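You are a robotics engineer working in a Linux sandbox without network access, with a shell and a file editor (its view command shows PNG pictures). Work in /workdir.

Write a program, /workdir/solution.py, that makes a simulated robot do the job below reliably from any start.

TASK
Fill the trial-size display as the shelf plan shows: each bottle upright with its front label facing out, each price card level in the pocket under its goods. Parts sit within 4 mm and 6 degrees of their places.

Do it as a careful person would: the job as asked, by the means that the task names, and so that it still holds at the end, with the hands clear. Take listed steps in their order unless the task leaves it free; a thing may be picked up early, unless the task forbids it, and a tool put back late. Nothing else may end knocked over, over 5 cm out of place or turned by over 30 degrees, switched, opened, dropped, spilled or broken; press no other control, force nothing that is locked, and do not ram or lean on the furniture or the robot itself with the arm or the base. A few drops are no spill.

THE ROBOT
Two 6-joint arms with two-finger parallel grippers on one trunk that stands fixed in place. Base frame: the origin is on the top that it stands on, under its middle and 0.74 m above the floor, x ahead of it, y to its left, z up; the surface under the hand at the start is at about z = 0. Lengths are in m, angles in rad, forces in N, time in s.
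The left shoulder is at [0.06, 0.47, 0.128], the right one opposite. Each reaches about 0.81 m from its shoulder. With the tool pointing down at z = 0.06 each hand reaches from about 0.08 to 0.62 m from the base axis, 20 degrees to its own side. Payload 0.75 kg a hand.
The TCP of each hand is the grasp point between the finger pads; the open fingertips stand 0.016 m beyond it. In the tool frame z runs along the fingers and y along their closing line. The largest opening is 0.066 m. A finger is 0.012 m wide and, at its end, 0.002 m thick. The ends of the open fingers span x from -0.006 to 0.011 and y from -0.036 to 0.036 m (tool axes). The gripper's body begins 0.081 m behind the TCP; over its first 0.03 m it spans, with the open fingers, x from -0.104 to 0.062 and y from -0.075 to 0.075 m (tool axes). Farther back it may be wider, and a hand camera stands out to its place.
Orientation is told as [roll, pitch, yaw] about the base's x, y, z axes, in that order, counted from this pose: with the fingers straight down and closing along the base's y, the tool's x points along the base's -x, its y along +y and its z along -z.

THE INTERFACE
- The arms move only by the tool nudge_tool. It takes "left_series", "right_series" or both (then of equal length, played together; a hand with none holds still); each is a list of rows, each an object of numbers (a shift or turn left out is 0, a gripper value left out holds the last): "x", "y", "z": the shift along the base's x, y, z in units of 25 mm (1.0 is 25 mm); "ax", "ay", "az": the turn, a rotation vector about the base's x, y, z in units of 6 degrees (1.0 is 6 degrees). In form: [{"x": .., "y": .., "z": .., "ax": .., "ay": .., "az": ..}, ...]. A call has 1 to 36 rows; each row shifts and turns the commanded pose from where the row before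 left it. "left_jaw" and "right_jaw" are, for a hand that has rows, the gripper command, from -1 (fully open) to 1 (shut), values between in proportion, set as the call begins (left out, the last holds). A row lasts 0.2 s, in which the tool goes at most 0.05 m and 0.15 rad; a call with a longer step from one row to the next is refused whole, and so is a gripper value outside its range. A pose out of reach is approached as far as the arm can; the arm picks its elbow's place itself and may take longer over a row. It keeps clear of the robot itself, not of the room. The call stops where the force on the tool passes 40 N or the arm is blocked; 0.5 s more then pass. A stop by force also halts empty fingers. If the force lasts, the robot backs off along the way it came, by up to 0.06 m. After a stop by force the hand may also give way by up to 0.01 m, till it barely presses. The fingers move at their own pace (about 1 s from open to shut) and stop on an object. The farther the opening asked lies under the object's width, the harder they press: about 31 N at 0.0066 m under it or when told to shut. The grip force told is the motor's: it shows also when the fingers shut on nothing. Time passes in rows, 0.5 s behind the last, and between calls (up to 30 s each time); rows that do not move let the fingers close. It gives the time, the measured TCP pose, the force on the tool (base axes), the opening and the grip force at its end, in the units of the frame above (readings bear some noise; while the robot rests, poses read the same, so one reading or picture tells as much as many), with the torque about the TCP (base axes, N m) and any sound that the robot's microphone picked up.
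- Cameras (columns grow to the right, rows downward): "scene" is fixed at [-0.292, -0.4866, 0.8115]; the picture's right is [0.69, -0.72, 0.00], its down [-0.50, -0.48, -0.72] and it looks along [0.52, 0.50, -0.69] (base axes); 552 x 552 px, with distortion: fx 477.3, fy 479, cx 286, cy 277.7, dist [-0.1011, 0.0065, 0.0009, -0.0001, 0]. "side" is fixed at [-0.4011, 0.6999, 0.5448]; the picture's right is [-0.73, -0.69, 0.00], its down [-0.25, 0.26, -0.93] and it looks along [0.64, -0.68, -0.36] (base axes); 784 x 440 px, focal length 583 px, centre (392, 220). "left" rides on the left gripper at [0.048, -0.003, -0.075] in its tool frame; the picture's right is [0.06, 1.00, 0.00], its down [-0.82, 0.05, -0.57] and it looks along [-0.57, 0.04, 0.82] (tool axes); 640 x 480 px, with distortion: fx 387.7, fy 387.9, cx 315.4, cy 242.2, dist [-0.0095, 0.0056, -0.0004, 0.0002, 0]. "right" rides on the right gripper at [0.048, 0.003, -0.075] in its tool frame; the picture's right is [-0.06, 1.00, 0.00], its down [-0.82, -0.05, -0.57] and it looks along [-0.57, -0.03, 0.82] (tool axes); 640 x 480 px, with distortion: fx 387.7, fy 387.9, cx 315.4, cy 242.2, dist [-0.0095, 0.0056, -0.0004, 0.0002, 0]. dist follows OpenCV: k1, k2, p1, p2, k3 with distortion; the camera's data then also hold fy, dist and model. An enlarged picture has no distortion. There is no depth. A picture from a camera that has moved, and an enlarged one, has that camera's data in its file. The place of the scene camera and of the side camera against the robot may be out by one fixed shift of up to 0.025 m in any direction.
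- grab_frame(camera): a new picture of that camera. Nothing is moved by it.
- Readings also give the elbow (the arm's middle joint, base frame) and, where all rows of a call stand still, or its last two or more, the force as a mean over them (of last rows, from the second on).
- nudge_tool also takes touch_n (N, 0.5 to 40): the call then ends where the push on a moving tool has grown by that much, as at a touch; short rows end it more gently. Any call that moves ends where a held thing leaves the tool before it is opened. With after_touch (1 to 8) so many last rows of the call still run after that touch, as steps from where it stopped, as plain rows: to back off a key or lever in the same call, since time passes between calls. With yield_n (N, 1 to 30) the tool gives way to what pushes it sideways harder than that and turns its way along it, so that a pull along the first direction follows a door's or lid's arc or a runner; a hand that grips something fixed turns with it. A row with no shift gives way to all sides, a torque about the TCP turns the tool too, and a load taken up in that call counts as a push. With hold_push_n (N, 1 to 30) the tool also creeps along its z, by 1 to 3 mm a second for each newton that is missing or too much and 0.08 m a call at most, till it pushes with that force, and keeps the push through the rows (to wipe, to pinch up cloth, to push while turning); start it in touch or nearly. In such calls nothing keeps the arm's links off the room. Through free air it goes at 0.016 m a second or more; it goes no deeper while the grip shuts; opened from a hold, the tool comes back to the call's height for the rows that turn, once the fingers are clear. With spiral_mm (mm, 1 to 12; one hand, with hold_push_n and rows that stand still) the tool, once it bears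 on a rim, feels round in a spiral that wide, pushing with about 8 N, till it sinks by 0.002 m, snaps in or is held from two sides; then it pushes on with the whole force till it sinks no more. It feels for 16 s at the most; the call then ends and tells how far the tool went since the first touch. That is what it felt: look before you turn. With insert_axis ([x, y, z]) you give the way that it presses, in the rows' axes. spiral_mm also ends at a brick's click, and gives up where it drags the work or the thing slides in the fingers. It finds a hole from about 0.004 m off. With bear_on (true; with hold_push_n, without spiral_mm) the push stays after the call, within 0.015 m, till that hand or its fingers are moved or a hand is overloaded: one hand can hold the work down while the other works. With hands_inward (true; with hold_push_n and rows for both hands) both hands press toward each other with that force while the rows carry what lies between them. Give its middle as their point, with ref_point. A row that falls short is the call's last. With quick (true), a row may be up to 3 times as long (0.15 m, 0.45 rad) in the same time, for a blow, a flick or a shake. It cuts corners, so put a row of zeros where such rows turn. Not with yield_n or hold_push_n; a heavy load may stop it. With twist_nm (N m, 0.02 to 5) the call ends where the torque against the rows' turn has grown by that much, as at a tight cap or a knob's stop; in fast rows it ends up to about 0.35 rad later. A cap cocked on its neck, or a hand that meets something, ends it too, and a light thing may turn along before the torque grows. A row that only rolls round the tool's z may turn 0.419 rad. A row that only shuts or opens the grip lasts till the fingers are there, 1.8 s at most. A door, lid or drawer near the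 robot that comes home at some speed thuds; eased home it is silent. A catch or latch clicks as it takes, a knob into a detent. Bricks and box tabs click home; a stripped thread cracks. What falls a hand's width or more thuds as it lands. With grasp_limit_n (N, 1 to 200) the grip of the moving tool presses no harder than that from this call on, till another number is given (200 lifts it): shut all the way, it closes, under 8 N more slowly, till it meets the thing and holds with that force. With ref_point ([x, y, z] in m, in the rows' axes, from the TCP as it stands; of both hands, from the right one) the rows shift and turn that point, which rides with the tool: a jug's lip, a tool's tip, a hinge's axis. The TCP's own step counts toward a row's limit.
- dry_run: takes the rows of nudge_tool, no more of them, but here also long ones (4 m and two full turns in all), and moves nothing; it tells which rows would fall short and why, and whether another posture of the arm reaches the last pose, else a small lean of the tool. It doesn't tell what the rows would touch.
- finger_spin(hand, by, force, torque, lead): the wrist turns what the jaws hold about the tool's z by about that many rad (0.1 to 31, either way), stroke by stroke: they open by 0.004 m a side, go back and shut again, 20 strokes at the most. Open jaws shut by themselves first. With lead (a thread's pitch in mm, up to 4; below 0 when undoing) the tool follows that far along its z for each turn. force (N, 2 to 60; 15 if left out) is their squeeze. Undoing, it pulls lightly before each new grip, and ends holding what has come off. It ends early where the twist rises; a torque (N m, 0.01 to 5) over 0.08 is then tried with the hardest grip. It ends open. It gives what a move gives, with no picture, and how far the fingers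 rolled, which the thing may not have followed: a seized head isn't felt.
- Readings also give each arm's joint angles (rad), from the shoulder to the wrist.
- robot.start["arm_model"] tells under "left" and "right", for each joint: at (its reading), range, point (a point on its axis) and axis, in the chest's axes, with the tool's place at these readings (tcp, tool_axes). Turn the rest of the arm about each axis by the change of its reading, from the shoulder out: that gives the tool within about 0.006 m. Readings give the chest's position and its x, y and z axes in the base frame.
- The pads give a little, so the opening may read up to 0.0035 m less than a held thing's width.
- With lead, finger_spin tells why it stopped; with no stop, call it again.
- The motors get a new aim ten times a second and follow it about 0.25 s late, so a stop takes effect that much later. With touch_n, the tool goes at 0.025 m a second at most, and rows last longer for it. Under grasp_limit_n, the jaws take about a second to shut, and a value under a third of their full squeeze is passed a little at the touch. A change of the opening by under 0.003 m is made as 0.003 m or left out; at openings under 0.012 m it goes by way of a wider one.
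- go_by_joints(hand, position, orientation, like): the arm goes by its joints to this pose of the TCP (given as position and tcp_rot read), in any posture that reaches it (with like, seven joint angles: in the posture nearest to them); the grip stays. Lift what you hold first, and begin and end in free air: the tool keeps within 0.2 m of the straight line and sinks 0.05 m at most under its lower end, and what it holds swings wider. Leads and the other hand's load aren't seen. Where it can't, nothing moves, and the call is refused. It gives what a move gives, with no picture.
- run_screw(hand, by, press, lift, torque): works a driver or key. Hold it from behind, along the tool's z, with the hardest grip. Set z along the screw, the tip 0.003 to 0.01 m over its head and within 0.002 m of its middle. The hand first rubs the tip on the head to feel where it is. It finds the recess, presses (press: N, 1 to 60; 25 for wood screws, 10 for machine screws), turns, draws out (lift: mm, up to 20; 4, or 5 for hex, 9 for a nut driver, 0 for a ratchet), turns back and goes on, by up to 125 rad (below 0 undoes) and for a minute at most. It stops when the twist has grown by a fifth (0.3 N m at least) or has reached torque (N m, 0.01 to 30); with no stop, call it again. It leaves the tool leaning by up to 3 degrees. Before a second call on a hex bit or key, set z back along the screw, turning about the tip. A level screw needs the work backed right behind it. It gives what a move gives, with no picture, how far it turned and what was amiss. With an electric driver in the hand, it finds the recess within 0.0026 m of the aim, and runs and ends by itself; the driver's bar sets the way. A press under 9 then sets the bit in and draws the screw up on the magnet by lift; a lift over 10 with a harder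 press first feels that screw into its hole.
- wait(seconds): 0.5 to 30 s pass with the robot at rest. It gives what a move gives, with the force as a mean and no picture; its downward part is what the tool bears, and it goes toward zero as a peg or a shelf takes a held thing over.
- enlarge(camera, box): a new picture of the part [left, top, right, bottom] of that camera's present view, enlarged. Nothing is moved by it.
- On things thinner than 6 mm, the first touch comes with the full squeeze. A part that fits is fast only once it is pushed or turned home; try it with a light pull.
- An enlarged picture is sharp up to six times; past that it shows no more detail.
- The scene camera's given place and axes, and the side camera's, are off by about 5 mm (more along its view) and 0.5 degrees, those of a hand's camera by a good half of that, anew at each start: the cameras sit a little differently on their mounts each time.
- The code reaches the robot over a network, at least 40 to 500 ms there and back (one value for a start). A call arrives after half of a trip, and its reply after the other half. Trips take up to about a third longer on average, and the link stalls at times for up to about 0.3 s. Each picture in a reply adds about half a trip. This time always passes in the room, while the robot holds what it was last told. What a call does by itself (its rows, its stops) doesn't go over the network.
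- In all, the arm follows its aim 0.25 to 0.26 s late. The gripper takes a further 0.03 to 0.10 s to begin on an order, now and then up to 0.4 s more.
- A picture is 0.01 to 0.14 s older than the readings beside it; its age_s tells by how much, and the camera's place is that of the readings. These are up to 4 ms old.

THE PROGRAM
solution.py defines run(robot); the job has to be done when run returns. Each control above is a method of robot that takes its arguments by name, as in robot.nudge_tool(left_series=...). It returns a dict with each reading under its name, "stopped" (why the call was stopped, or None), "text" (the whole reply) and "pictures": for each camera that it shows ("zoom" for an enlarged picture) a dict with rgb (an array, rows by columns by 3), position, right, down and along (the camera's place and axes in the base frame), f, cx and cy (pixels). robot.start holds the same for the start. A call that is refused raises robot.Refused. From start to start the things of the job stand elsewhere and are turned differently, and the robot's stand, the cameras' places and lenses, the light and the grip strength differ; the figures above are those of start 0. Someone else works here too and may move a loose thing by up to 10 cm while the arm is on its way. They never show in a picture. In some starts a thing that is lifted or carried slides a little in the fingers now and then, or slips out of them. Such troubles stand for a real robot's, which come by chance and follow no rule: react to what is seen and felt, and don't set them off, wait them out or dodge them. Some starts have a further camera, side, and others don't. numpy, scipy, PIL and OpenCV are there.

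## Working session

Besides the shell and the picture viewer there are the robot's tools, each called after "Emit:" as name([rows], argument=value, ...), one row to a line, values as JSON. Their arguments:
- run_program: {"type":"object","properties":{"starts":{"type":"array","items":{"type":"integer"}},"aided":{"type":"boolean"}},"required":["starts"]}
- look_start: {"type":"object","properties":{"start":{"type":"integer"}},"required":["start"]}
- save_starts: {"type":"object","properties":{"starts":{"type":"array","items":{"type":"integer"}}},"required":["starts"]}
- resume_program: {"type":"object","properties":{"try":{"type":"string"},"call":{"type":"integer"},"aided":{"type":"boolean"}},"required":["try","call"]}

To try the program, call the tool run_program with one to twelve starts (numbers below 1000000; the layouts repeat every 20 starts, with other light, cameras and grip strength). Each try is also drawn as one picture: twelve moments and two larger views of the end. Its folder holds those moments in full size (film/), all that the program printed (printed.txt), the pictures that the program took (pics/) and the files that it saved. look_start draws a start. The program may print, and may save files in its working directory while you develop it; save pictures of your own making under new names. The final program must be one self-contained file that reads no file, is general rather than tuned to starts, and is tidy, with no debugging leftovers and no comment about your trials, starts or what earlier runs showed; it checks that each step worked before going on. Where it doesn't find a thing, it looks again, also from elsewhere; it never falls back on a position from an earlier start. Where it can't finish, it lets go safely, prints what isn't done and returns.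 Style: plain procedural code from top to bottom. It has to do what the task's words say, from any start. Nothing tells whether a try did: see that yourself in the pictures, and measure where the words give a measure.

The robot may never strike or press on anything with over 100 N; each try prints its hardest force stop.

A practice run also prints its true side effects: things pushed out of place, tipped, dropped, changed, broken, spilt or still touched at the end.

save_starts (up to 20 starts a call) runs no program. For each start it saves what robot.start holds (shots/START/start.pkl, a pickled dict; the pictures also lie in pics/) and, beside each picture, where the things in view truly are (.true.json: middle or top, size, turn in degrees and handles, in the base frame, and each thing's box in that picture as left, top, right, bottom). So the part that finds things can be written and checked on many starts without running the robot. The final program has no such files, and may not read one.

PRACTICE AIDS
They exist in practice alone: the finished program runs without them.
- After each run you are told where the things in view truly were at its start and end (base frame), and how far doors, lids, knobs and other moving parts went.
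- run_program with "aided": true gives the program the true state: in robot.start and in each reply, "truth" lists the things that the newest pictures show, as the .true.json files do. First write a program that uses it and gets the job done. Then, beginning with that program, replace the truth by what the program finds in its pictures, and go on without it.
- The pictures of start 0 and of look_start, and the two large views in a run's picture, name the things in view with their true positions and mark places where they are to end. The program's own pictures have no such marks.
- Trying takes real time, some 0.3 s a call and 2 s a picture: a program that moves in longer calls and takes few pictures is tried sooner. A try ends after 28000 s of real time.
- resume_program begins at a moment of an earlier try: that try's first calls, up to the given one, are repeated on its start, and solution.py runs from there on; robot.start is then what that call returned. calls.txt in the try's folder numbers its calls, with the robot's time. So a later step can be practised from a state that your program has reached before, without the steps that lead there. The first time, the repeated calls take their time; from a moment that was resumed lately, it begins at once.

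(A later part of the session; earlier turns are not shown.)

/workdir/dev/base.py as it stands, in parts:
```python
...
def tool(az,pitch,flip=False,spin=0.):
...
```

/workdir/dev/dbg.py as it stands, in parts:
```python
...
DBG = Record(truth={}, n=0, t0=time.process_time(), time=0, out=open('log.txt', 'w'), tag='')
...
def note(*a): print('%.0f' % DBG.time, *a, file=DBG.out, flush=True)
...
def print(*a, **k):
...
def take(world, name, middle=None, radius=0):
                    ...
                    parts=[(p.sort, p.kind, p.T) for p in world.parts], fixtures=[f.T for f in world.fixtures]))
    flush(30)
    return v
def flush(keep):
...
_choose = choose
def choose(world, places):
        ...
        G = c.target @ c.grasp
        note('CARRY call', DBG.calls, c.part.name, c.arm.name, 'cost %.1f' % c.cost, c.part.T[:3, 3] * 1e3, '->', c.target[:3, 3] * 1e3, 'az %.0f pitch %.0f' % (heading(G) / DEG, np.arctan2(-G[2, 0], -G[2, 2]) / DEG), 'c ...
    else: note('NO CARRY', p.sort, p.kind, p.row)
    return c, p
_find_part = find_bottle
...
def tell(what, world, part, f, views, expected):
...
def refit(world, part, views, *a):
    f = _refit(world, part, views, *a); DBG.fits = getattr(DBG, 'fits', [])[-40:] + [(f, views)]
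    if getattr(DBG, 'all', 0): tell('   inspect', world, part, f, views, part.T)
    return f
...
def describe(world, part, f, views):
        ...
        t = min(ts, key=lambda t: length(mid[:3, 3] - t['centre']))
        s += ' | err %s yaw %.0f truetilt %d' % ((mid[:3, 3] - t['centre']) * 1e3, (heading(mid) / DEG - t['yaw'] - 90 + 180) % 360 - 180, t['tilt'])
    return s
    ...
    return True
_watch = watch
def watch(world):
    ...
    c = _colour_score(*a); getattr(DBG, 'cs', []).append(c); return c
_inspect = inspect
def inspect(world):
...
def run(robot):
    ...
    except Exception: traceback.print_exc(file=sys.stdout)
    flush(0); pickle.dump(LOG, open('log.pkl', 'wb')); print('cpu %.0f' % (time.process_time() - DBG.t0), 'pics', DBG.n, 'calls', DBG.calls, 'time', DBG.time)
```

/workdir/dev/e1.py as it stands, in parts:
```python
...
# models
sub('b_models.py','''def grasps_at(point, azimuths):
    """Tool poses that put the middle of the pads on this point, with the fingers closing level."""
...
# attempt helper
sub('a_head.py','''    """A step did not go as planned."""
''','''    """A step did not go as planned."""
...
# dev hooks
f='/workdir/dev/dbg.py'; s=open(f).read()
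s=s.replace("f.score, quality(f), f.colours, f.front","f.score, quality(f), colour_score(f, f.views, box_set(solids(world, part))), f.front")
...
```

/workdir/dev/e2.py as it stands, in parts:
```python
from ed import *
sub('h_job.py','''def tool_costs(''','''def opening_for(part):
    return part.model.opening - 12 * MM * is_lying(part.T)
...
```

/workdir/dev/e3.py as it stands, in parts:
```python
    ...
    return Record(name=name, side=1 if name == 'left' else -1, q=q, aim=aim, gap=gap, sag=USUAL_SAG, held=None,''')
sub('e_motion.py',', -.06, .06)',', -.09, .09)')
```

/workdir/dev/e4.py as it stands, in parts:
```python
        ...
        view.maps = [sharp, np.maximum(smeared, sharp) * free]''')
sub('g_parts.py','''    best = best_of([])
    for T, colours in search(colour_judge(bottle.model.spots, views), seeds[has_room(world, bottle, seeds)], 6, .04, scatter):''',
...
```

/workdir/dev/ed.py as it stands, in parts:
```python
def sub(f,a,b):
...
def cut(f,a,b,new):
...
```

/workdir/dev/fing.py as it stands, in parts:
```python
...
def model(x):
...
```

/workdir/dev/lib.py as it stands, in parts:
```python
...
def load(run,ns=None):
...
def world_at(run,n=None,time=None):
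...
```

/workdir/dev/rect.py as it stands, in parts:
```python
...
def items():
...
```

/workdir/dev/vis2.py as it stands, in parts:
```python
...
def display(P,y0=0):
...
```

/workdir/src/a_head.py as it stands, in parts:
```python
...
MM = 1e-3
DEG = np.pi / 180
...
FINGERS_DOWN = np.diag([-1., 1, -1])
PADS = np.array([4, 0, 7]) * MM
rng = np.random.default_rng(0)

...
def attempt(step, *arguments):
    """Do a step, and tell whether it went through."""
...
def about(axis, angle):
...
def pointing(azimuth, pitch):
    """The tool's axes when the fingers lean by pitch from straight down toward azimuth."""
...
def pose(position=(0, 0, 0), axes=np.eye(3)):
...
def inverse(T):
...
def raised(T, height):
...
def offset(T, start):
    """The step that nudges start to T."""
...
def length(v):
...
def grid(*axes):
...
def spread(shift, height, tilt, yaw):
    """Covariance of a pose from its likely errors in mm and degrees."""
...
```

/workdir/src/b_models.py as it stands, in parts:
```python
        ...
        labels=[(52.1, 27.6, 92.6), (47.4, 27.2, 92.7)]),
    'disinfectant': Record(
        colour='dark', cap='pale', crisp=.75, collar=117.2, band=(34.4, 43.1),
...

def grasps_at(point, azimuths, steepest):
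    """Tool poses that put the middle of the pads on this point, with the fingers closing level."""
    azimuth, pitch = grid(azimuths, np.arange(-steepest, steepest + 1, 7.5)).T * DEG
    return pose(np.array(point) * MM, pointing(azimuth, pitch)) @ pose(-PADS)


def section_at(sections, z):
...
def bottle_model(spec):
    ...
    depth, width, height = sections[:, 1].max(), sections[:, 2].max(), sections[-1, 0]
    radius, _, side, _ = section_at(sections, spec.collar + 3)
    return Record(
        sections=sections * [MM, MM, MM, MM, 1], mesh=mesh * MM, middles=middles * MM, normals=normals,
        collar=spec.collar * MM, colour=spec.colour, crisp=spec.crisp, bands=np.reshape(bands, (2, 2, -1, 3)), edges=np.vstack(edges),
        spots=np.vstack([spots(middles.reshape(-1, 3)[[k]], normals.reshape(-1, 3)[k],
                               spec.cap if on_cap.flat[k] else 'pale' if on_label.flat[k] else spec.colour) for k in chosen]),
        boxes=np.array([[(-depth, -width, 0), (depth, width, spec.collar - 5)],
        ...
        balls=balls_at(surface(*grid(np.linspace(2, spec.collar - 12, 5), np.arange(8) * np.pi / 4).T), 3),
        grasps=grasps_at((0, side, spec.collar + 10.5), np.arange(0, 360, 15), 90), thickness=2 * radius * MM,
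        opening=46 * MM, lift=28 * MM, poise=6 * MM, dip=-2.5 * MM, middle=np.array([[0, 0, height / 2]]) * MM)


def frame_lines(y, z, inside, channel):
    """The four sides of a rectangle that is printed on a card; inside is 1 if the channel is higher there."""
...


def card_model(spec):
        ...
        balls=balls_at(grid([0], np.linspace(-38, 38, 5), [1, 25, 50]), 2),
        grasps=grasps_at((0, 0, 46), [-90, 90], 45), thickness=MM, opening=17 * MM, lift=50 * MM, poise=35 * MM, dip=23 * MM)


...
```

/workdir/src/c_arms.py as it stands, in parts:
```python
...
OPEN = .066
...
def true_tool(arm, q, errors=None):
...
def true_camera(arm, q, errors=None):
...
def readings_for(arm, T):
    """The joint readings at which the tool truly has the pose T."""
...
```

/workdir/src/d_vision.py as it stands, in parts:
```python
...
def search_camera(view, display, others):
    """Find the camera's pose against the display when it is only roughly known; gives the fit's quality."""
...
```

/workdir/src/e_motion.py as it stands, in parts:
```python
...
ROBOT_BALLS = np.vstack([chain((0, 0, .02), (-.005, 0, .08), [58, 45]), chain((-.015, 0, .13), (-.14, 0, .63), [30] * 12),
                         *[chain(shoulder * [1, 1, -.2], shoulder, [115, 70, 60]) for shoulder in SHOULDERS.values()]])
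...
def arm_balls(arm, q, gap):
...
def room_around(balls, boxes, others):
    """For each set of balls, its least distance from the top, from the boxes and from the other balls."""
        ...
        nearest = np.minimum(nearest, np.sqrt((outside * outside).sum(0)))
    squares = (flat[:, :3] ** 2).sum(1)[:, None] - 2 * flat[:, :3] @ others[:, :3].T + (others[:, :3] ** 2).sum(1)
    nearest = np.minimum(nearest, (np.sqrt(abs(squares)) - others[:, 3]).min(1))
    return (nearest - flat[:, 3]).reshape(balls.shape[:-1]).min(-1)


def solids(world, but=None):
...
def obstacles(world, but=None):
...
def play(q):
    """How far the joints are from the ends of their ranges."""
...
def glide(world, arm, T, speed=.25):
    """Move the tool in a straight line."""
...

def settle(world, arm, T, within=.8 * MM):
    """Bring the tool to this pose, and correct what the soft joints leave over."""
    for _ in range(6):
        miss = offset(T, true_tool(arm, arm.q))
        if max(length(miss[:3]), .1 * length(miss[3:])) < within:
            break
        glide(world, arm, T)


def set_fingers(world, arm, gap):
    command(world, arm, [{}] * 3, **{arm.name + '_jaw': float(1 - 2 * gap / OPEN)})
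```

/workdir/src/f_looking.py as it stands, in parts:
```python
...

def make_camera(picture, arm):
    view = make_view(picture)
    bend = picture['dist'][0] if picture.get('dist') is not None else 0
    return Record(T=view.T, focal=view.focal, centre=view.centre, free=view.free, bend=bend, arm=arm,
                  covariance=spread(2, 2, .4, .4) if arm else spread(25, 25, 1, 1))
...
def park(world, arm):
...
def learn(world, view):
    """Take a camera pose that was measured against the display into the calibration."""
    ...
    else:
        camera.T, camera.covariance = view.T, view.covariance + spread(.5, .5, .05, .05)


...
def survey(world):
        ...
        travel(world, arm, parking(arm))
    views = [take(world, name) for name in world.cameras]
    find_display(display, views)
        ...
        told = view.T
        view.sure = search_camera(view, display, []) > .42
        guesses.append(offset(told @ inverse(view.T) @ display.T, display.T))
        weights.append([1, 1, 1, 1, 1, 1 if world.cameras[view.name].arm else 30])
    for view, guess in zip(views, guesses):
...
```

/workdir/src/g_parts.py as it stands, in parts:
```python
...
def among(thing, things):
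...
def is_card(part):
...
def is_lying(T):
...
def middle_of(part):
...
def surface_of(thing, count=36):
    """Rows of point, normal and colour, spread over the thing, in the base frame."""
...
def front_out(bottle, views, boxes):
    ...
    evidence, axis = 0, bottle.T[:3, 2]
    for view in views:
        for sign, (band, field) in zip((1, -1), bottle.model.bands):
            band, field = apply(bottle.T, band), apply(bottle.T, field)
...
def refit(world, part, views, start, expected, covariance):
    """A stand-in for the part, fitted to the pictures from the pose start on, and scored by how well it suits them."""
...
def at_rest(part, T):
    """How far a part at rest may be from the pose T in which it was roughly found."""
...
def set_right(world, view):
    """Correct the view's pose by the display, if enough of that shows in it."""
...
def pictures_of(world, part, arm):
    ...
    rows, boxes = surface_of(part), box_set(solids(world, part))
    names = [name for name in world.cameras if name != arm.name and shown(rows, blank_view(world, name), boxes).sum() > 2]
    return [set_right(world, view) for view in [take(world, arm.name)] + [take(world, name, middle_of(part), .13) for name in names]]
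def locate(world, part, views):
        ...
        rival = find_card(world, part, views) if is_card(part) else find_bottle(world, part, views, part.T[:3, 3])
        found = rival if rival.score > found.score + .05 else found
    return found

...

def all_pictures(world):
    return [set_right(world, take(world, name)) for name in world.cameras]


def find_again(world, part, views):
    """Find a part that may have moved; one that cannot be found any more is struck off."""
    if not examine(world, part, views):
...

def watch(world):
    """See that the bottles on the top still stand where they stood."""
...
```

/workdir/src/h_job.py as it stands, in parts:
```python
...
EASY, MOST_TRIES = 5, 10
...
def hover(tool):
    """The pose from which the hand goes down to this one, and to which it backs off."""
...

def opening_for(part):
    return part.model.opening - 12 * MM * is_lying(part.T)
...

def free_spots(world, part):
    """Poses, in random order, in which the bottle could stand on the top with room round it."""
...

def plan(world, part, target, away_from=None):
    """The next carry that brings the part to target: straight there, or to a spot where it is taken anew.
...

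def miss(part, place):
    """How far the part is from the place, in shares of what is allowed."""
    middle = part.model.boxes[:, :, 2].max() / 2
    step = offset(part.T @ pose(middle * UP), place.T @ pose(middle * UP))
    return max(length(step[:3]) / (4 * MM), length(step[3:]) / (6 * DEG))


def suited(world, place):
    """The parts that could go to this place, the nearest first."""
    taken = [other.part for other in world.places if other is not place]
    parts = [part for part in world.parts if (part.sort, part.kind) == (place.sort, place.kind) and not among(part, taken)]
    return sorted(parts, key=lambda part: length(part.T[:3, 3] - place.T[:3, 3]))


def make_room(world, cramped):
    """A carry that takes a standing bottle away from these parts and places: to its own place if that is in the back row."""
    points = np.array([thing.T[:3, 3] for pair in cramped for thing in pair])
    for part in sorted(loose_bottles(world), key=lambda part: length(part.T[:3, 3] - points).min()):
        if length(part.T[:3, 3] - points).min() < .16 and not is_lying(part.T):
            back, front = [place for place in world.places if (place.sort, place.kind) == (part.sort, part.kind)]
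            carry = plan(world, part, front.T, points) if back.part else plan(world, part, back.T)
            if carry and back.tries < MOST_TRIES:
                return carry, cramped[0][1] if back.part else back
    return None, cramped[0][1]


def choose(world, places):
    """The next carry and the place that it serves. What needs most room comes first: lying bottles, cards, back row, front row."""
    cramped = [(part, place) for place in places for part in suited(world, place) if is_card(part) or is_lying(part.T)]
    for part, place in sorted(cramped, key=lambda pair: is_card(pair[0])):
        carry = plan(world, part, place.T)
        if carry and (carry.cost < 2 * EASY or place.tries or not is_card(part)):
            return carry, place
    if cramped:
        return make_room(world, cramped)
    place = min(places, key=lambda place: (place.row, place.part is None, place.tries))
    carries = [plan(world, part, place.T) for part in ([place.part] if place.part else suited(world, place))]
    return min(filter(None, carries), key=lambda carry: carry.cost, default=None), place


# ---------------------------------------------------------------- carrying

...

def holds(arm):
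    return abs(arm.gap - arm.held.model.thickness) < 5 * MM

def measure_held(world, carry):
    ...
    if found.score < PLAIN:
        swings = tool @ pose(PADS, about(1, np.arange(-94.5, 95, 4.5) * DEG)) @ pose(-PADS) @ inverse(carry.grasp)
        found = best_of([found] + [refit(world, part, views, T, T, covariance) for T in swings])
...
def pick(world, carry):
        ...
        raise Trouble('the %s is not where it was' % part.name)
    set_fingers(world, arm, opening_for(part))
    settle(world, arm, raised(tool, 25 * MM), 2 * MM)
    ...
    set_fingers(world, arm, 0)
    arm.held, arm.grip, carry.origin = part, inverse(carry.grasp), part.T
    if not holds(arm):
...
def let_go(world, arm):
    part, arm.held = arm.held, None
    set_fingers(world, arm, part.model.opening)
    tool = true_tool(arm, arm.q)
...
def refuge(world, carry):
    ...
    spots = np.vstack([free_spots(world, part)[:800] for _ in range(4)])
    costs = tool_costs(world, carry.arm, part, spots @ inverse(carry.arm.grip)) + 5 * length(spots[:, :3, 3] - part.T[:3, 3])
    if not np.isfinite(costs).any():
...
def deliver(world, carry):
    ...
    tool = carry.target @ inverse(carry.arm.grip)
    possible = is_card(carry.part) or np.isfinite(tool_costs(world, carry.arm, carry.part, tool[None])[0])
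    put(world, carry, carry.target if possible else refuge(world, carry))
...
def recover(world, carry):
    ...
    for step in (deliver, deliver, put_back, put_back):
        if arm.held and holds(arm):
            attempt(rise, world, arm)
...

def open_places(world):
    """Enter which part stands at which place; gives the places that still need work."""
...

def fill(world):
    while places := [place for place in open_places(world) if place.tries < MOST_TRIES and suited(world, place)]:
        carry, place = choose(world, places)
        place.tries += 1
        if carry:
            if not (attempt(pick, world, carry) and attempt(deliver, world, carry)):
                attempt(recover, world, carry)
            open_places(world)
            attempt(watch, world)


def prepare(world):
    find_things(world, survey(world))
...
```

```bash
cd /workdir; grep -h "inspect" runs/015_start10[37]/log.txt | sed 's/ sd \[[^]]*\]//; s/cleaner //; s/  */ /g; s/\[ /[/g; s/truetilt/tt/; s/ at .*| err/ err/; s/ im[0-9-]*//; s/disinfectant/dis/; s/ inspect//' | cut -c1-125 | head -23
cat > dev/e5.py <<'EOF'
from ed import *
# (a) fixed cameras
sub('f_looking.py','bend=bend, arm=arm,','bend=bend, arm=arm, sure=bool(arm),')
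sub('f_looking.py','''        camera.T, camera.covariance = view.T, view.covariance + spread(.5, .5, .05, .05)
''','''        camera.T, camera.covariance, camera.sure = view.T, view.covariance + spread(.5, .5, .05, .05), True


def usable_cameras(world):
    return [name for name, camera in world.cameras.items() if camera.sure]


def retry_cameras(world):
    """Give the fixed cameras whose pose is not yet known another try at the display."""
    for name, camera in world.cameras.items():
        if not camera.sure:
            view = take(world, name, world.display.T[:3, 3], .25)
            if search_camera(view, world.display, solids(world)) > LOCKED_ON:
                learn(world, view)
''')
sub('f_looking.py','''def make_camera(''','''LOCKED_ON = .42


def make_camera(''')
sub('f_looking.py','views = [take(world, name) for name in world.cameras]','views = [take(world, name, np.array([.3, 0, .05]), .5) for name in world.cameras]')
sub('f_looking.py','search_camera(view, display, []) > .42','search_camera(view, display, []) > LOCKED_ON')
sub('f_looking.py','1 if world.cameras[view.name].arm else 30])','1 if world.cameras[view.name].arm else 30 / (1 + view.covariance[5, 5] / (.5 * DEG) ** 2)])')
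cut('f_looking.py','''    for view in views:
        if not view.sure:''',None,'''    retry_cameras(world)
    views = [view for view in views if world.cameras[view.name].sure]
    for view in views:
        if not view.sure:
            camera = world.cameras[view.name]
            view.T, view.covariance = (true_camera(camera.arm, view.q), 4 * camera.covariance) if camera.arm else (camera.T, camera.covariance)
    return views
''')
sub('g_parts.py','names = [name for name in world.cameras if name != arm.name','names = [name for name in usable_cameras(world) if name != arm.name')
cut('g_parts.py','def all_pictures','def find_again','''def all_pictures(world):
    retry_cameras(world)
    return [set_right(world, take(world, name, world.display.T[:3, 3], .45)) for name in usable_cameras(world)]


''')
# (c)
sub('g_parts.py','''        found = rival if rival.score > found.score + .05 else found
''','''        if rival.score > found.score + .05 and (rival.front > .3 or length(middle_of(rival) - middle_of(found)) > 8 * MM):
            found = rival
''')
# (d)
cut('g_parts.py','def watch(',None,'''def miss(part, place):
    """How far the part is from the place, in shares of what is allowed."""
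    middle = pose(part.model.middle[0])
    step = offset(part.T @ middle, place.T @ middle)
    return max(length(step[:3]) / (4 * MM), length(step[3:]) / (6 * DEG))


def check(world, parts, views, tolerance):
    """Find anew those of the parts that the pictures do not show as they were left."""
    for part in parts:
        found = refit(world, part, views, part.T, part.T, at_rest(part, part.T))
        if found.support[:, 0].sum() > 50 and (found.score < .4 or found.front < -.5 or miss(part, found) > tolerance):
            find_again(world, part, views)


def loose_bottles(world):
    return [part for part in world.parts if not is_card(part) and not among(part, [place.part for place in world.places])]


def watch(world):
    """See that the bottles on the top still stand where they stood."""
    check(world, loose_bottles(world), all_pictures(world), 3)


def inspect(world):
    """Look the filled display over from both sides."""
    views, faces = [], np.vstack([surface_of(part, 8) for part in world.parts])
    for arm in world.arms:
        attempt(look_closer, world, arm, faces[(faces[:, 1] - world.display.T[1, 3]) * arm.side > 0], .16, views)
        park(world, arm)
    check(world, world.parts, views + all_pictures(world), .6)
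''')
cut('h_job.py','def miss(','def suited','')
# (e) holds
sub('b_models.py','''def grasps_at(point, azimuths, steepest):
    """Tool poses that put the middle of the pads on this point, with the fingers closing level."""
    azimuth, pitch = grid(azimuths, np.arange(-steepest, steepest + 1, 7.5)).T * DEG
    return pose(np.array(point) * MM, pointing(azimuth, pitch)) @ pose(-PADS)''','''def hold_at(point, azimuths, steepest, thickness, opening, pads=(4, 0, 7)):
    """A way to hold a thing: the tool poses that put this spot of the pads on this point, with the fingers closing level."""
    azimuth, pitch = grid(azimuths, np.arange(-steepest, steepest + 1, 7.5)).T * DEG
    pads = np.array(pads) * MM
    return Record(grasps=pose(np.array(point) * MM, pointing(azimuth, pitch)) @ pose(-pads), pads=pads,
                  thickness=thickness * MM, opening=opening * MM)''')
sub('a_head.py','PADS = np.array([4, 0, 7]) * MM\n','')
sub('b_models.py','''    radius, _, side, _ = section_at(sections, spec.collar + 3)
''','''    radius, _, side, _ = section_at(sections, spec.collar + 3)
    cap, all_round, waist = (0, side, spec.collar + 10.5), np.arange(0, 360, 15), 2 * section_at(sections, 78)[1]
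    holds_lying = [hold_at(cap, all_round, 90, 2 * radius, 35, (4, 0, 10))]
    if waist < 58:
        holds_lying.append(hold_at((0, 0, 78), all_round if width == depth else [0, 180], 75, waist, 66, (4, 0, 4)))
''')
cut('b_models.py','        grasps=grasps_at((0, side','def frame_lines','''        hold=hold_at(cap, all_round, 60, 2 * radius, 46), holds_lying=holds_lying,
        lift=28 * MM, poise=6 * MM, dip=-2.5 * MM, middle=np.array([[0, 0, height / 2]]) * MM)


''')
sub('b_models.py','grasps=grasps_at((0, 0, 46), [-90, 90], 45), thickness=MM, opening=17 * MM, lift','hold=hold_at((0, 0, 46), [-90, 90], 45, 1, 17), lift')
cut('h_job.py','def opening_for','def free_spots','''def tool_costs(world, arm, part, hold, tools):
    """How awkward it is for the arm to have its fingers round the part at each of these tool poses; inf where it cannot."""
    q, hovering, lifted = [readings_for(arm, poses) for poses in (tools, hover(tools), raised(tools, part.model.lift))]
    spare = np.min([play(q), play(hovering), play(lifted)], 0)
    possible = (spare > 0) & (abs(tools[:, 2, 1]) < .15) & (tools[:, 2, 2] < .05)
    costs = np.full(len(tools), np.inf)
    if possible.any():
        balls = arm_balls(arm, q[possible], hold.opening)
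        balls[:, 10:, 3] += 6 * MM
        balls[:, :4, 3] -= 4 * MM
        room = room_around(np.hstack([balls, arm_balls(arm, hovering[possible], OPEN)]), obstacles(world, part), ROBOT_BALLS)
        pitch = np.arctan2(-tools[possible, 2, 0], -tools[possible, 2, 2])
        costs[possible] = np.where(room > 3 * MM, .008 / room, np.inf) + .12 / (spare[possible] + .06) + ((pitch - .05) / .45) ** 2
    return costs


def grasp_costs(world, part, hold, T):
    """For each arm, the cost of each of this hold's grasps on the part in the pose T."""
    return [tool_costs(world, arm, part, hold, T @ hold.grasps) for arm in world.arms]


def best_carry(world, part, hold, starts, target):
    """The best way to carry the part to target, given the costs of grasping it where it starts."""
    carries = []
    for arm, costs in zip(world.arms, starts):
        costs, usable = costs + min(part.failures, 3) * rng.random(len(costs)), np.isfinite(costs)
        if usable.any():
            costs[usable] += tool_costs(world, arm, part, hold, target @ hold.grasps[usable])
        carries.append(Record(cost=costs.min(), arm=arm, part=part, hold=hold, grasp=hold.grasps[costs.argmin()], target=target))
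    return cheapest(carries)


def cheapest(carries):
    return min(carries, key=lambda carry: carry.cost, default=Record(cost=np.inf))


''')
cut('h_job.py','def plan(','def suited','''def plan(world, part, place, away_from=None):
    """The next carry that brings the part to the place: straight there, or to a spot where it is taken anew.

    With away_from, the part is only put aside, clear of these points.
    """
    best, usual = cheapest([]), part.model.hold
    for hold in part.model.holds_lying if is_lying(part.T) else [usual]:
        starts = grasp_costs(world, part, hold, part.T)
        if away_from is None:
            best = cheapest([best, best_carry(world, part, hold, starts, place.T)])
        if best.cost > EASY and not is_card(part) and np.isfinite(starts).any():
            spots = free_spots(world, part)
            if away_from is not None:
                spots = spots[length(spots[:, None, :3, 3] - away_from).min(1) > .17]
            for spot in np.vstack([spots[:90], spots[90::len(spots) // 30 + 1]]):
                carry = best_carry(world, part, hold, starts, spot)
                if carry.cost < best.cost:
                    onward = best_carry(world, part, usual, grasp_costs(world, part, usual, spot), place.T).cost
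                    carry.cost += 2 + min(onward, 40 + 50 * abs(spot[1, 3]))
                    best = cheapest([best, carry])
    best.place = place
    return best


''')
cut('h_job.py','def make_room(','# ---------------------------------------------------------------- carrying','''def make_room(world, cramped):
    """Carries that take standing bottles away from these parts and places: into the back row if they belong there."""
    points = np.array([point for part, place in cramped for point in [middle_of(part)] + is_card(part) * [place.T[:3, 3]]])
    for part in sorted(loose_bottles(world), key=lambda part: length(part.T[:3, 3] - points).min()):
        back, front = [place for place in world.places if (place.sort, place.kind) == (part.sort, part.kind)]
        if length(part.T[:3, 3] - points).min() < .16 and not is_lying(part.T):
            yield plan(world, part, front, points) if back.part else plan(world, part, back)


def offers(world, places):
    """Carries, best first. What needs most room goes first: lying bottles, cards, the back row, the front row."""
    cramped = [(part, place) for place in places for part in suited(world, place) if is_card(part) or is_lying(part.T)]
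    if cramped:
        carries = [plan(world, part, place) for part, place in sorted(cramped, key=lambda pair: is_card(pair[0]))]
        yield from (carry for carry in carries if carry.cost < 2 * EASY)
        yield from make_room(world, cramped)
        yield from carries
    for place in sorted(places, key=lambda place: (place.row, place.part is None, place.tries)):
        yield cheapest([plan(world, part, place) for part in ([place.part] if place.part else suited(world, place))])


def choose(world):
    places = [place for place in open_places(world) if place.tries < MOST_TRIES]
    return next((carry for carry in offers(world, places) if np.isfinite(carry.cost) and carry.place.tries < MOST_TRIES), None)


''')
cut('h_job.py','def fill(','def prepare','''def fill(world):
    while carry := choose(world):
        carry.place.tries += 1
        if not (attempt(pick, world, carry) and attempt(deliver, world, carry)):
            attempt(recover, world, carry)
        open_places(world)
        attempt(watch, world)


''')
s=open('/workdir/src/h_job.py').read()
i=s.index('def open_places'); j=s.index('def fill('); blk=s[i:j]; s=s[:i]+s[j:]; s=s.replace('def make_room(',blk+'def make_room(',1)
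s=s.replace('def holds(arm):\n    return abs(arm.gap - arm.held.model.thickness) < 5 * MM','def gripping(arm):\n    return bool(arm.held) and abs(arm.gap - arm.hold.thickness) < 5 * MM')
s=s.replace('arm.held and holds(arm)','gripping(arm)').replace('holds(arm)','gripping(arm)')
s=s.replace('tool @ pose(PADS, about(1, np.arange(-94.5, 95, 4.5) * DEG)) @ pose(-PADS)','tool @ pose(carry.hold.pads, about(1, np.arange(-94.5, 95, 4.5) * DEG)) @ pose(-carry.hold.pads)')
s=s.replace('set_fingers(world, arm, opening_for(part))','set_fingers(world, arm, carry.hold.opening)')
s=s.replace('arm.held, arm.grip, carry.origin = part, inverse(carry.grasp), part.T','arm.held, arm.hold, arm.grip, carry.origin = part, carry.hold, inverse(carry.grasp), part.T')
s=s.replace('''    part, arm.held = arm.held, None
    set_fingers(world, arm, part.model.opening)''','''    arm.held = None
    set_fingers(world, arm, arm.hold.opening)''')
s=s.replace('tool_costs(world, carry.arm, part, spots','tool_costs(world, carry.arm, part, carry.hold, spots').replace('tool_costs(world, carry.arm, carry.part, tool[None])','tool_costs(world, carry.arm, carry.part, carry.hold, tool[None])')
open('/workdir/src/h_job.py','w').write(s)
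# (f)
cut('e_motion.py','def settle(','def set_fingers','''def settle(world, arm, T, within=.8 * MM):
    """Bring the tool to this pose, and correct what the soft joints leave over; it does not push on against something."""
    misses, sags = [], []
    for _ in range(6):
        misses.append(offset(T, true_tool(arm, arm.q)) * [1, 1, 1, .1, .1, .1])
        sags.append(arm.sag)
        if max(length(misses[-1].reshape(2, 3))) < within:
            break
        if len(misses) > 2 and length(misses[-1]) > 2 * MM and length(misses[-1] - misses[-3]) < .7 * MM:
            arm.sag = sags[-3]
            break
        glide(world, arm, T)


''')
# (g)
cut('e_motion.py','    squares = (flat','    return (nearest - flat','''    others = others.astype(np.float32)
    for first in range(0, len(flat), 10000):
        part = slice(first, first + 10000)
        squares = (flat[part, :3] ** 2).sum(1)[:, None] - 2 * flat[part, :3] @ others[:, :3].T + (others[:, :3] ** 2).sum(1)
        nearest[part] = np.minimum(nearest[part], (np.sqrt(abs(squares)) - others[:, 3]).min(1))
''')
f='/workdir/dev/dbg.py'; s=open(f).read()
s=s.replace('flush(30)','flush(9)').replace('[1, 95]','[1, 93, cv2.IMWRITE_JPEG_SAMPLING_FACTOR, 0x111111]')
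s=s.replace("DBG.fits = getattr(DBG, 'fits', [])[-40:] + [(f, views)]","DBG.fits = getattr(DBG, 'fits', []) + [(f, views)] if DBG.tag else []")
s=s.replace("def choose(world, places):\n    t = time.process_time(); c, p = _choose(world, places)","def choose(world):\n    t = time.process_time(); c = _choose(world)")
s=s.replace("    else: note('NO CARRY', p.sort, p.kind, p.row)\n    return c, p","    else: note('NO CARRY')\n    return c").replace("'cost %.1f' % c.cost,","'cost %.1f thick %.0f' % (c.cost, c.hold.thickness * 1e3),")
i=s.index('_watch = watch'); j=s.index('_inspect = inspect')
s=s[:i]+'''_check = check
def check(world, parts, views, tolerance):
    DBG.cs = []; _check(world, parts, views, tolerance); note('  watch', ' '.join(DBG.cs))
'''+s[j:]
s=s.replace("    if getattr(DBG, 'all', 0): tell(","    if sys._getframe(1).f_code.co_name == 'check': DBG.cs.append('%s %.2f/%.1f' % (part.kind[:2], f.score, miss(part, f)))\n    if getattr(DBG, 'all', 0): tell(")
s=s.replace("print('cpu %.0f' %","print('mem', __import__('resource').getrusage(0).ru_maxrss // 1024, 'cpu %.0f' %")
open(f,'w').write(s)
EOF
cd dev; python3 e5.py; cd ..; ./mk.sh dev/dbg.py; grep -n "PADS\|model.opening\|model.grasps\|model.thickness" src/*; cd dev; cat > r3.py <<'EOF'
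from lib import *
import time,json
for run,t in (('015_start105',172),('015_start117',300),('015_start107',115),('015_start100',191)):
    L=pickle.load(open(f'/workdir/runs/{run}/log.pkl','rb')) if '100' not in run else None
    if not L: continue
    w=world_at(run,n=[d['n'] for d in L if len(d['parts'])==12][0]); print(run)
    for k in range(30):
        t0=time.time(); c=choose(w)
        if not c: break
        G=c.target@c.grasp; c.place.tries+=1
        print(' ',c.part.name,c.arm.name,'%.1f'%c.cost,'thick %.0f'%(c.hold.thickness*1e3),c.part.T[:2,3],c.target[:3,3],'pitch %.0f'%(np.arctan2(-G[2,0],-G[2,2])/DEG),'%.1fs'%(time.time()-t0)); c.part.T=c.target
    print('open',len(open_places(w)))
EOF
python3 r3.py | sed 's/cleaner //'
```

```text
1890 floor bottle score 0.91 q 0.63 col 0.51 front 0.7 err [0.6 0.6 0.7] yaw 0 tt 0 moved [0.6 0.2 -0.1 0.2 0.1 -0.3] le23/29
1890 floor bottle score 0.89 q 0.59 col 0.51 front 1.2 err [-0.1 0.2 0.4] yaw -1 tt 0 moved [0.5 -0.2 0.1 0. 0.1 -0.5] le103/
1890 toilet bottle score 0.88 q 0.54 col 0.47 front 0.9 err [0.3 -0.9 0.3] yaw -1 tt 0 moved [-0.1 -0.9 0.2 -0.1 0.7 -0.8] le
1890 toilet bottle score 0.88 q 0.61 col 0.37 front 0.5 err [-0.1 -1.1 0.5] yaw -0 tt 0 moved [-0.2 0.1 0. -0. 0.6 0. ] le64/
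1890 bathroom bottle score 0.78 q 0.65 col 0.34 front 0.5 err [0.4 -0.9 0.5] yaw 0 tt 0 moved [0.4 -0.5 -0.4 0.3 0. 0.2] le0/
1890 bathroom bottle score 0.79 q 0.60 col 0.35 front 1.3 err [-0.3 0.3 0.6] yaw 1 tt 0 moved [-0.2 -0.1 0.4 0.1 0.4 1.4] le0
1890 dis bottle score 0.80 q 0.70 col 0.51 front 1.2 err [-0.1 -0.2 0.8] yaw -1 tt 0 moved [0.6 0.1 0.3 0.2 -0.1 -1.3] le90/1
1890 dis card score 0.73 q 0.52 col 0.14 front 1.0 err [-0.1 0.2 -0.4] yaw 0 tt 0 moved [-1.1 -0.2 0.2 -0.3 2. -0. ] le241/28
1890 bathroom card score 0.68 q 0.43 col 0.03 front 1.0 err [-0.3 -0.2 -0.7] yaw 0 tt 2 moved [-1.4 0.1 -0.3 0.1 2.8 0.2] le0
1890 floor card score 0.69 q 0.47 col -0.01 front 1.0 err [-0.8 0.5 -0.6] yaw 0 tt 0 moved [-2.5 -0.1 -0. -0.3 4. -0.2] le197
1902 toilet card score 0.71 q 0.51 col 0.09 front 1.0 err [-0.2 -0.4 -0.3] yaw 0 tt 2 moved [-1. 0.2 -0. 0. 2. 0.3] le114/159
1939 floor bottle score 0.87 q 0.59 col 0.50 front 0.7 err [0.3 1.2 0.9] yaw 0 tt 0 moved [0.4 0.7 0.2 0. -0. -0.2] le18/37 r
1939 floor bottle score 0.90 q 0.58 col 0.52 front 1.5 err [-0.2 0.5 0.5] yaw -0 tt 0 moved [0.3 -0.1 0.2 -0.2 0.1 -0.4] le11
1939 toilet bottle score 0.89 q 0.54 col 0.46 front 1.3 err [0.2 -0.6 0.2] yaw -0 tt 0 moved [-0.2 -0.3 0.2 0.1 0.8 -0.2] le1
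1939 toilet bottle score 0.88 q 0.61 col 0.36 front 0.6 err [-0.3 -0.6 0.8] yaw -1 tt 0 moved [-0.3 1. 0.3 0.2 0.5 -0.6] le0/
1939 bathroom bottle score 0.77 q 0.62 col 0.35 front 0.4 err [0.4 -0.4 0.9] yaw -1 tt 0 moved [0.2 -0.3 -0.1 0. 0.1 -0.8] le
1939 bathroom bottle score 0.78 q 0.59 col 0.36 front 1.3 err [-0.1 0.3 0.6] yaw 1 tt 0 moved [0.1 -0. 0.3 0.1 0.3 1.5] le0/0
1939 dis bottle score 0.80 q 0.72 col 0.48 front 1.0 err [-0.1 -0.3 0.8] yaw -2 tt 0 moved [0.5 -0.2 0.3 0. -0. -2. ] le62/86
1939 dis card score 0.74 q 0.53 col 0.11 front 1.0 err [0.3 0.3 -0.6] yaw -0 tt 0 moved [-0.4 -0.1 -0. -0.4 1.4 -0.2] le238/2
1939 bathroom card score 0.67 q 0.46 col 0.03 front 1.0 err [0. -0.3 -0.6] yaw 0 tt 2 moved [-0.7 -0. -0.2 0.2 1.9 0.2] le0/0
1939 floor card score 0.66 q 0.47 col 0.08 front 1.0 err [-0.5 0.5 -0.4] yaw -0 tt 0 moved [-0.1 -0.1 0.1 -0.1 0.1 0. ] le240
1939 toilet card score 0.67 q 0.47 col -0.01 front 1.0 err [0.2 -0.3 -0.5] yaw -0 tt 2 moved [-0.2 0.3 -0.2 -0.3 1.3 -0.1] le
1984 floor bottle score 0.92 q 0.61 col 0.56 front 0.7 err [0.7 0.4 0.6] yaw 0 tt 0 moved [0.7 -0. -0.2 0.1 0. -0.1] le46/83 
015_start105
  disinfectant card left 2.6 thick 1 [0.2  0.27] [0.28 0.18 0.01] pitch -0 1.1s
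  toilet card right 2.8 thick 1 [ 0.21 -0.  ] [0.28 0.09 0.01] pitch 15 2.7s
  bathroom card left 3.3 thick 1 [0.21 0.18] [ 0.29 -0.    0.01] pitch -7 2.3s
  toilet bottle left 0.9 thick 22 [0.29 0.39] [0.4  0.09 0.07] pitch 7 2.2s
  floor card left 3.3 thick 1 [0.21 0.09] [0.28 0.27 0.01] pitch -7 2.9s
  disinfectant bottle left 13.1 thick 45 [0.2  0.42] [0.09 0.11 0.  ] pitch 75 1.8s
  floor bottle left 0.7 thick 24 [0.38 0.43] [0.4  0.27 0.07] pitch 7 3.2s
  bathroom bottle right 2.2 thick 24 [ 0.33 -0.11] [0.4  0.   0.07] pitch 22 0.0s
  disinfectant bottle left 0.8 thick 23 [0.09 0.11] [0.4  0.18 0.07] pitch 7 2.5s
  floor bottle right 3.4 thick 24 [ 0.27 -0.21] [ 0.14 -0.03  0.  ] pitch -0 3.3s
  disinfectant bottle right 3.5 thick 23 [ 0.49 -0.18] [0.12 0.06 0.  ] pitch 7 2.8s
  toilet bottle right 3.4 thick 22 [ 0.4  -0.09] [0.33 0.09 0.04] pitch 30 0.0s
  bathroom bottle left 1.4 thick 24 [0.47 0.43] [0.33 0.   0.04] pitch 15 0.0s
  floor bottle left 0.8 thick 24 [ 0.14 -0.03] [0.33 0.27 0.04] pitch 7 0.0s
  disinfectant bottle left 0.8 thick 23 [0.12 0.06] [0.33 0.18 0.04] pitch 7 0.0s
open 0
015_start117
  disinfectant bottle left 8.9 thick 45 [0.25 0.48] [0.38 0.21 0.07] pitch 60 0.8s
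  floor card left 2.7 thick 1 [0.19 0.12] [0.27 0.3  0.01] pitch 7 0.0s
  disinfectant card left 2.4 thick 1 [0.19 0.3 ] [0.27 0.21 0.01] pitch -0 0.0s
  toilet card left 3.4 thick 1 [0.19 0.03] [0.27 0.12 0.01] pitch -7 0.0s
  bathroom card left 2.8 thick 1 [0.19 0.21] [0.27 0.03 0.01] pitch -7 0.0s
  floor bottle left 0.8 thick 24 [0.38 0.4 ] [0.39 0.3  0.07] pitch 7 0.1s
  toilet bottle left 0.9 thick 22 [0.3  0.44] [0.38 0.12 0.07] pitch 7 0.0s
  bathroom bottle left 1.8 thick 24 [0.49 0.46] [0.38 0.03 0.07] pitch 15 3.4s
  floor bottle left 0.9 thick 24 [ 0.13 -0.02] [0.32 0.3  0.04] pitch -0 0.0s
  disinfectant bottle right 5.5 thick 23 [ 0.53 -0.1 ] [0.1  0.11 0.  ] pitch 22 1.9s
  toilet bottle left 4.9 thick 22 [ 0.35 -0.15] [0.32 0.12 0.04] pitch 38 0.0s
  bathroom bottle left 2.9 thick 24 [ 0.26 -0.06] [0.32 0.03 0.04] pitch 22 0.0s
  disinfectant bottle left 0.8 thick 23 [0.1  0.11] [0.32 0.21 0.04] pitch 7 0.0s
open 0
015_start107
  toilet card right 2.4 thick 1 [ 0.19 -0.06] [0.27 0.03 0.01] pitch 7 0.0s
  bathroom card right 2.9 thick 1 [0.19 0.12] [ 0.27 -0.06  0.01] pitch 15 0.0s
  disinfectant bottle left 0.7 thick 23 [0.24 0.22] [0.39 0.12 0.07] pitch 7 0.0s
  floor card left 3.4 thick 1 [0.19 0.03] [0.27 0.21 0.01] pitch -0 0.0s
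  disinfectant card left 2.7 thick 1 [0.19 0.21] [0.27 0.12 0.01] pitch -0 0.0s
  floor bottle left 0.9 thick 24 [0.35 0.33] [0.39 0.21 0.07] pitch -0 0.0s
  toilet bottle left 1.3 thick 22 [0.27 0.36] [0.39 0.03 0.07] pitch 15 0.0s
  bathroom bottle right 1.7 thick 24 [ 0.23 -0.2 ] [ 0.39 -0.06  0.07] pitch 15 0.0s
  floor bottle left 4.9 thick 24 [ 0.15 -0.21] [0.32 0.21 0.04] pitch 38 0.0s
  disinfectant bottle right 3.6 thick 23 [ 0.45 -0.23] [ 0.14 -0.03  0.  ] pitch -0 3.0s
  toilet bottle right 2.0 thick 22 [ 0.36 -0.21] [0.32 0.03 0.04] pitch 22 0.0s
  bathroom bottle left 2.1 thick 24 [0.47 0.39] [ 0.32 -0.06  0.04] pitch 22 0.0s
  disinfectant bottle left 0.8 thick 23 [ 0.14 -0.03] [0.32 0.12 0.04] pitch 7 0.0s
open 0
```

```bash
cd /workdir; ls; wc -l src/*.py; cat mk.sh; ls runs 2>/dev/null | tail; free -m
```

```text
dev
mk.sh
pics
runs
shots
solution.py
src
start0
v
  103 src/a_head.py
  223 src/b_models.py
   96 src/c_arms.py
  305 src/d_vision.py
  227 src/e_motion.py
  154 src/f_looking.py
  342 src/g_parts.py
  317 src/h_job.py
 1767 total
#!/bin/sh
cd /workdir; cat src/?_*.py "$@" > solution.py; python3 -m py_compile solution.py && rm -rf __pycache__
014_start1
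015_start100
015_start102
015_start103
015_start105
015_start107
015_start117
016_start102
017_start102
018_start102
               total        used        free      shared  buff/cache   available
Mem:            3984         334        3338          13         543        3650
Swap:              0           0           0
```

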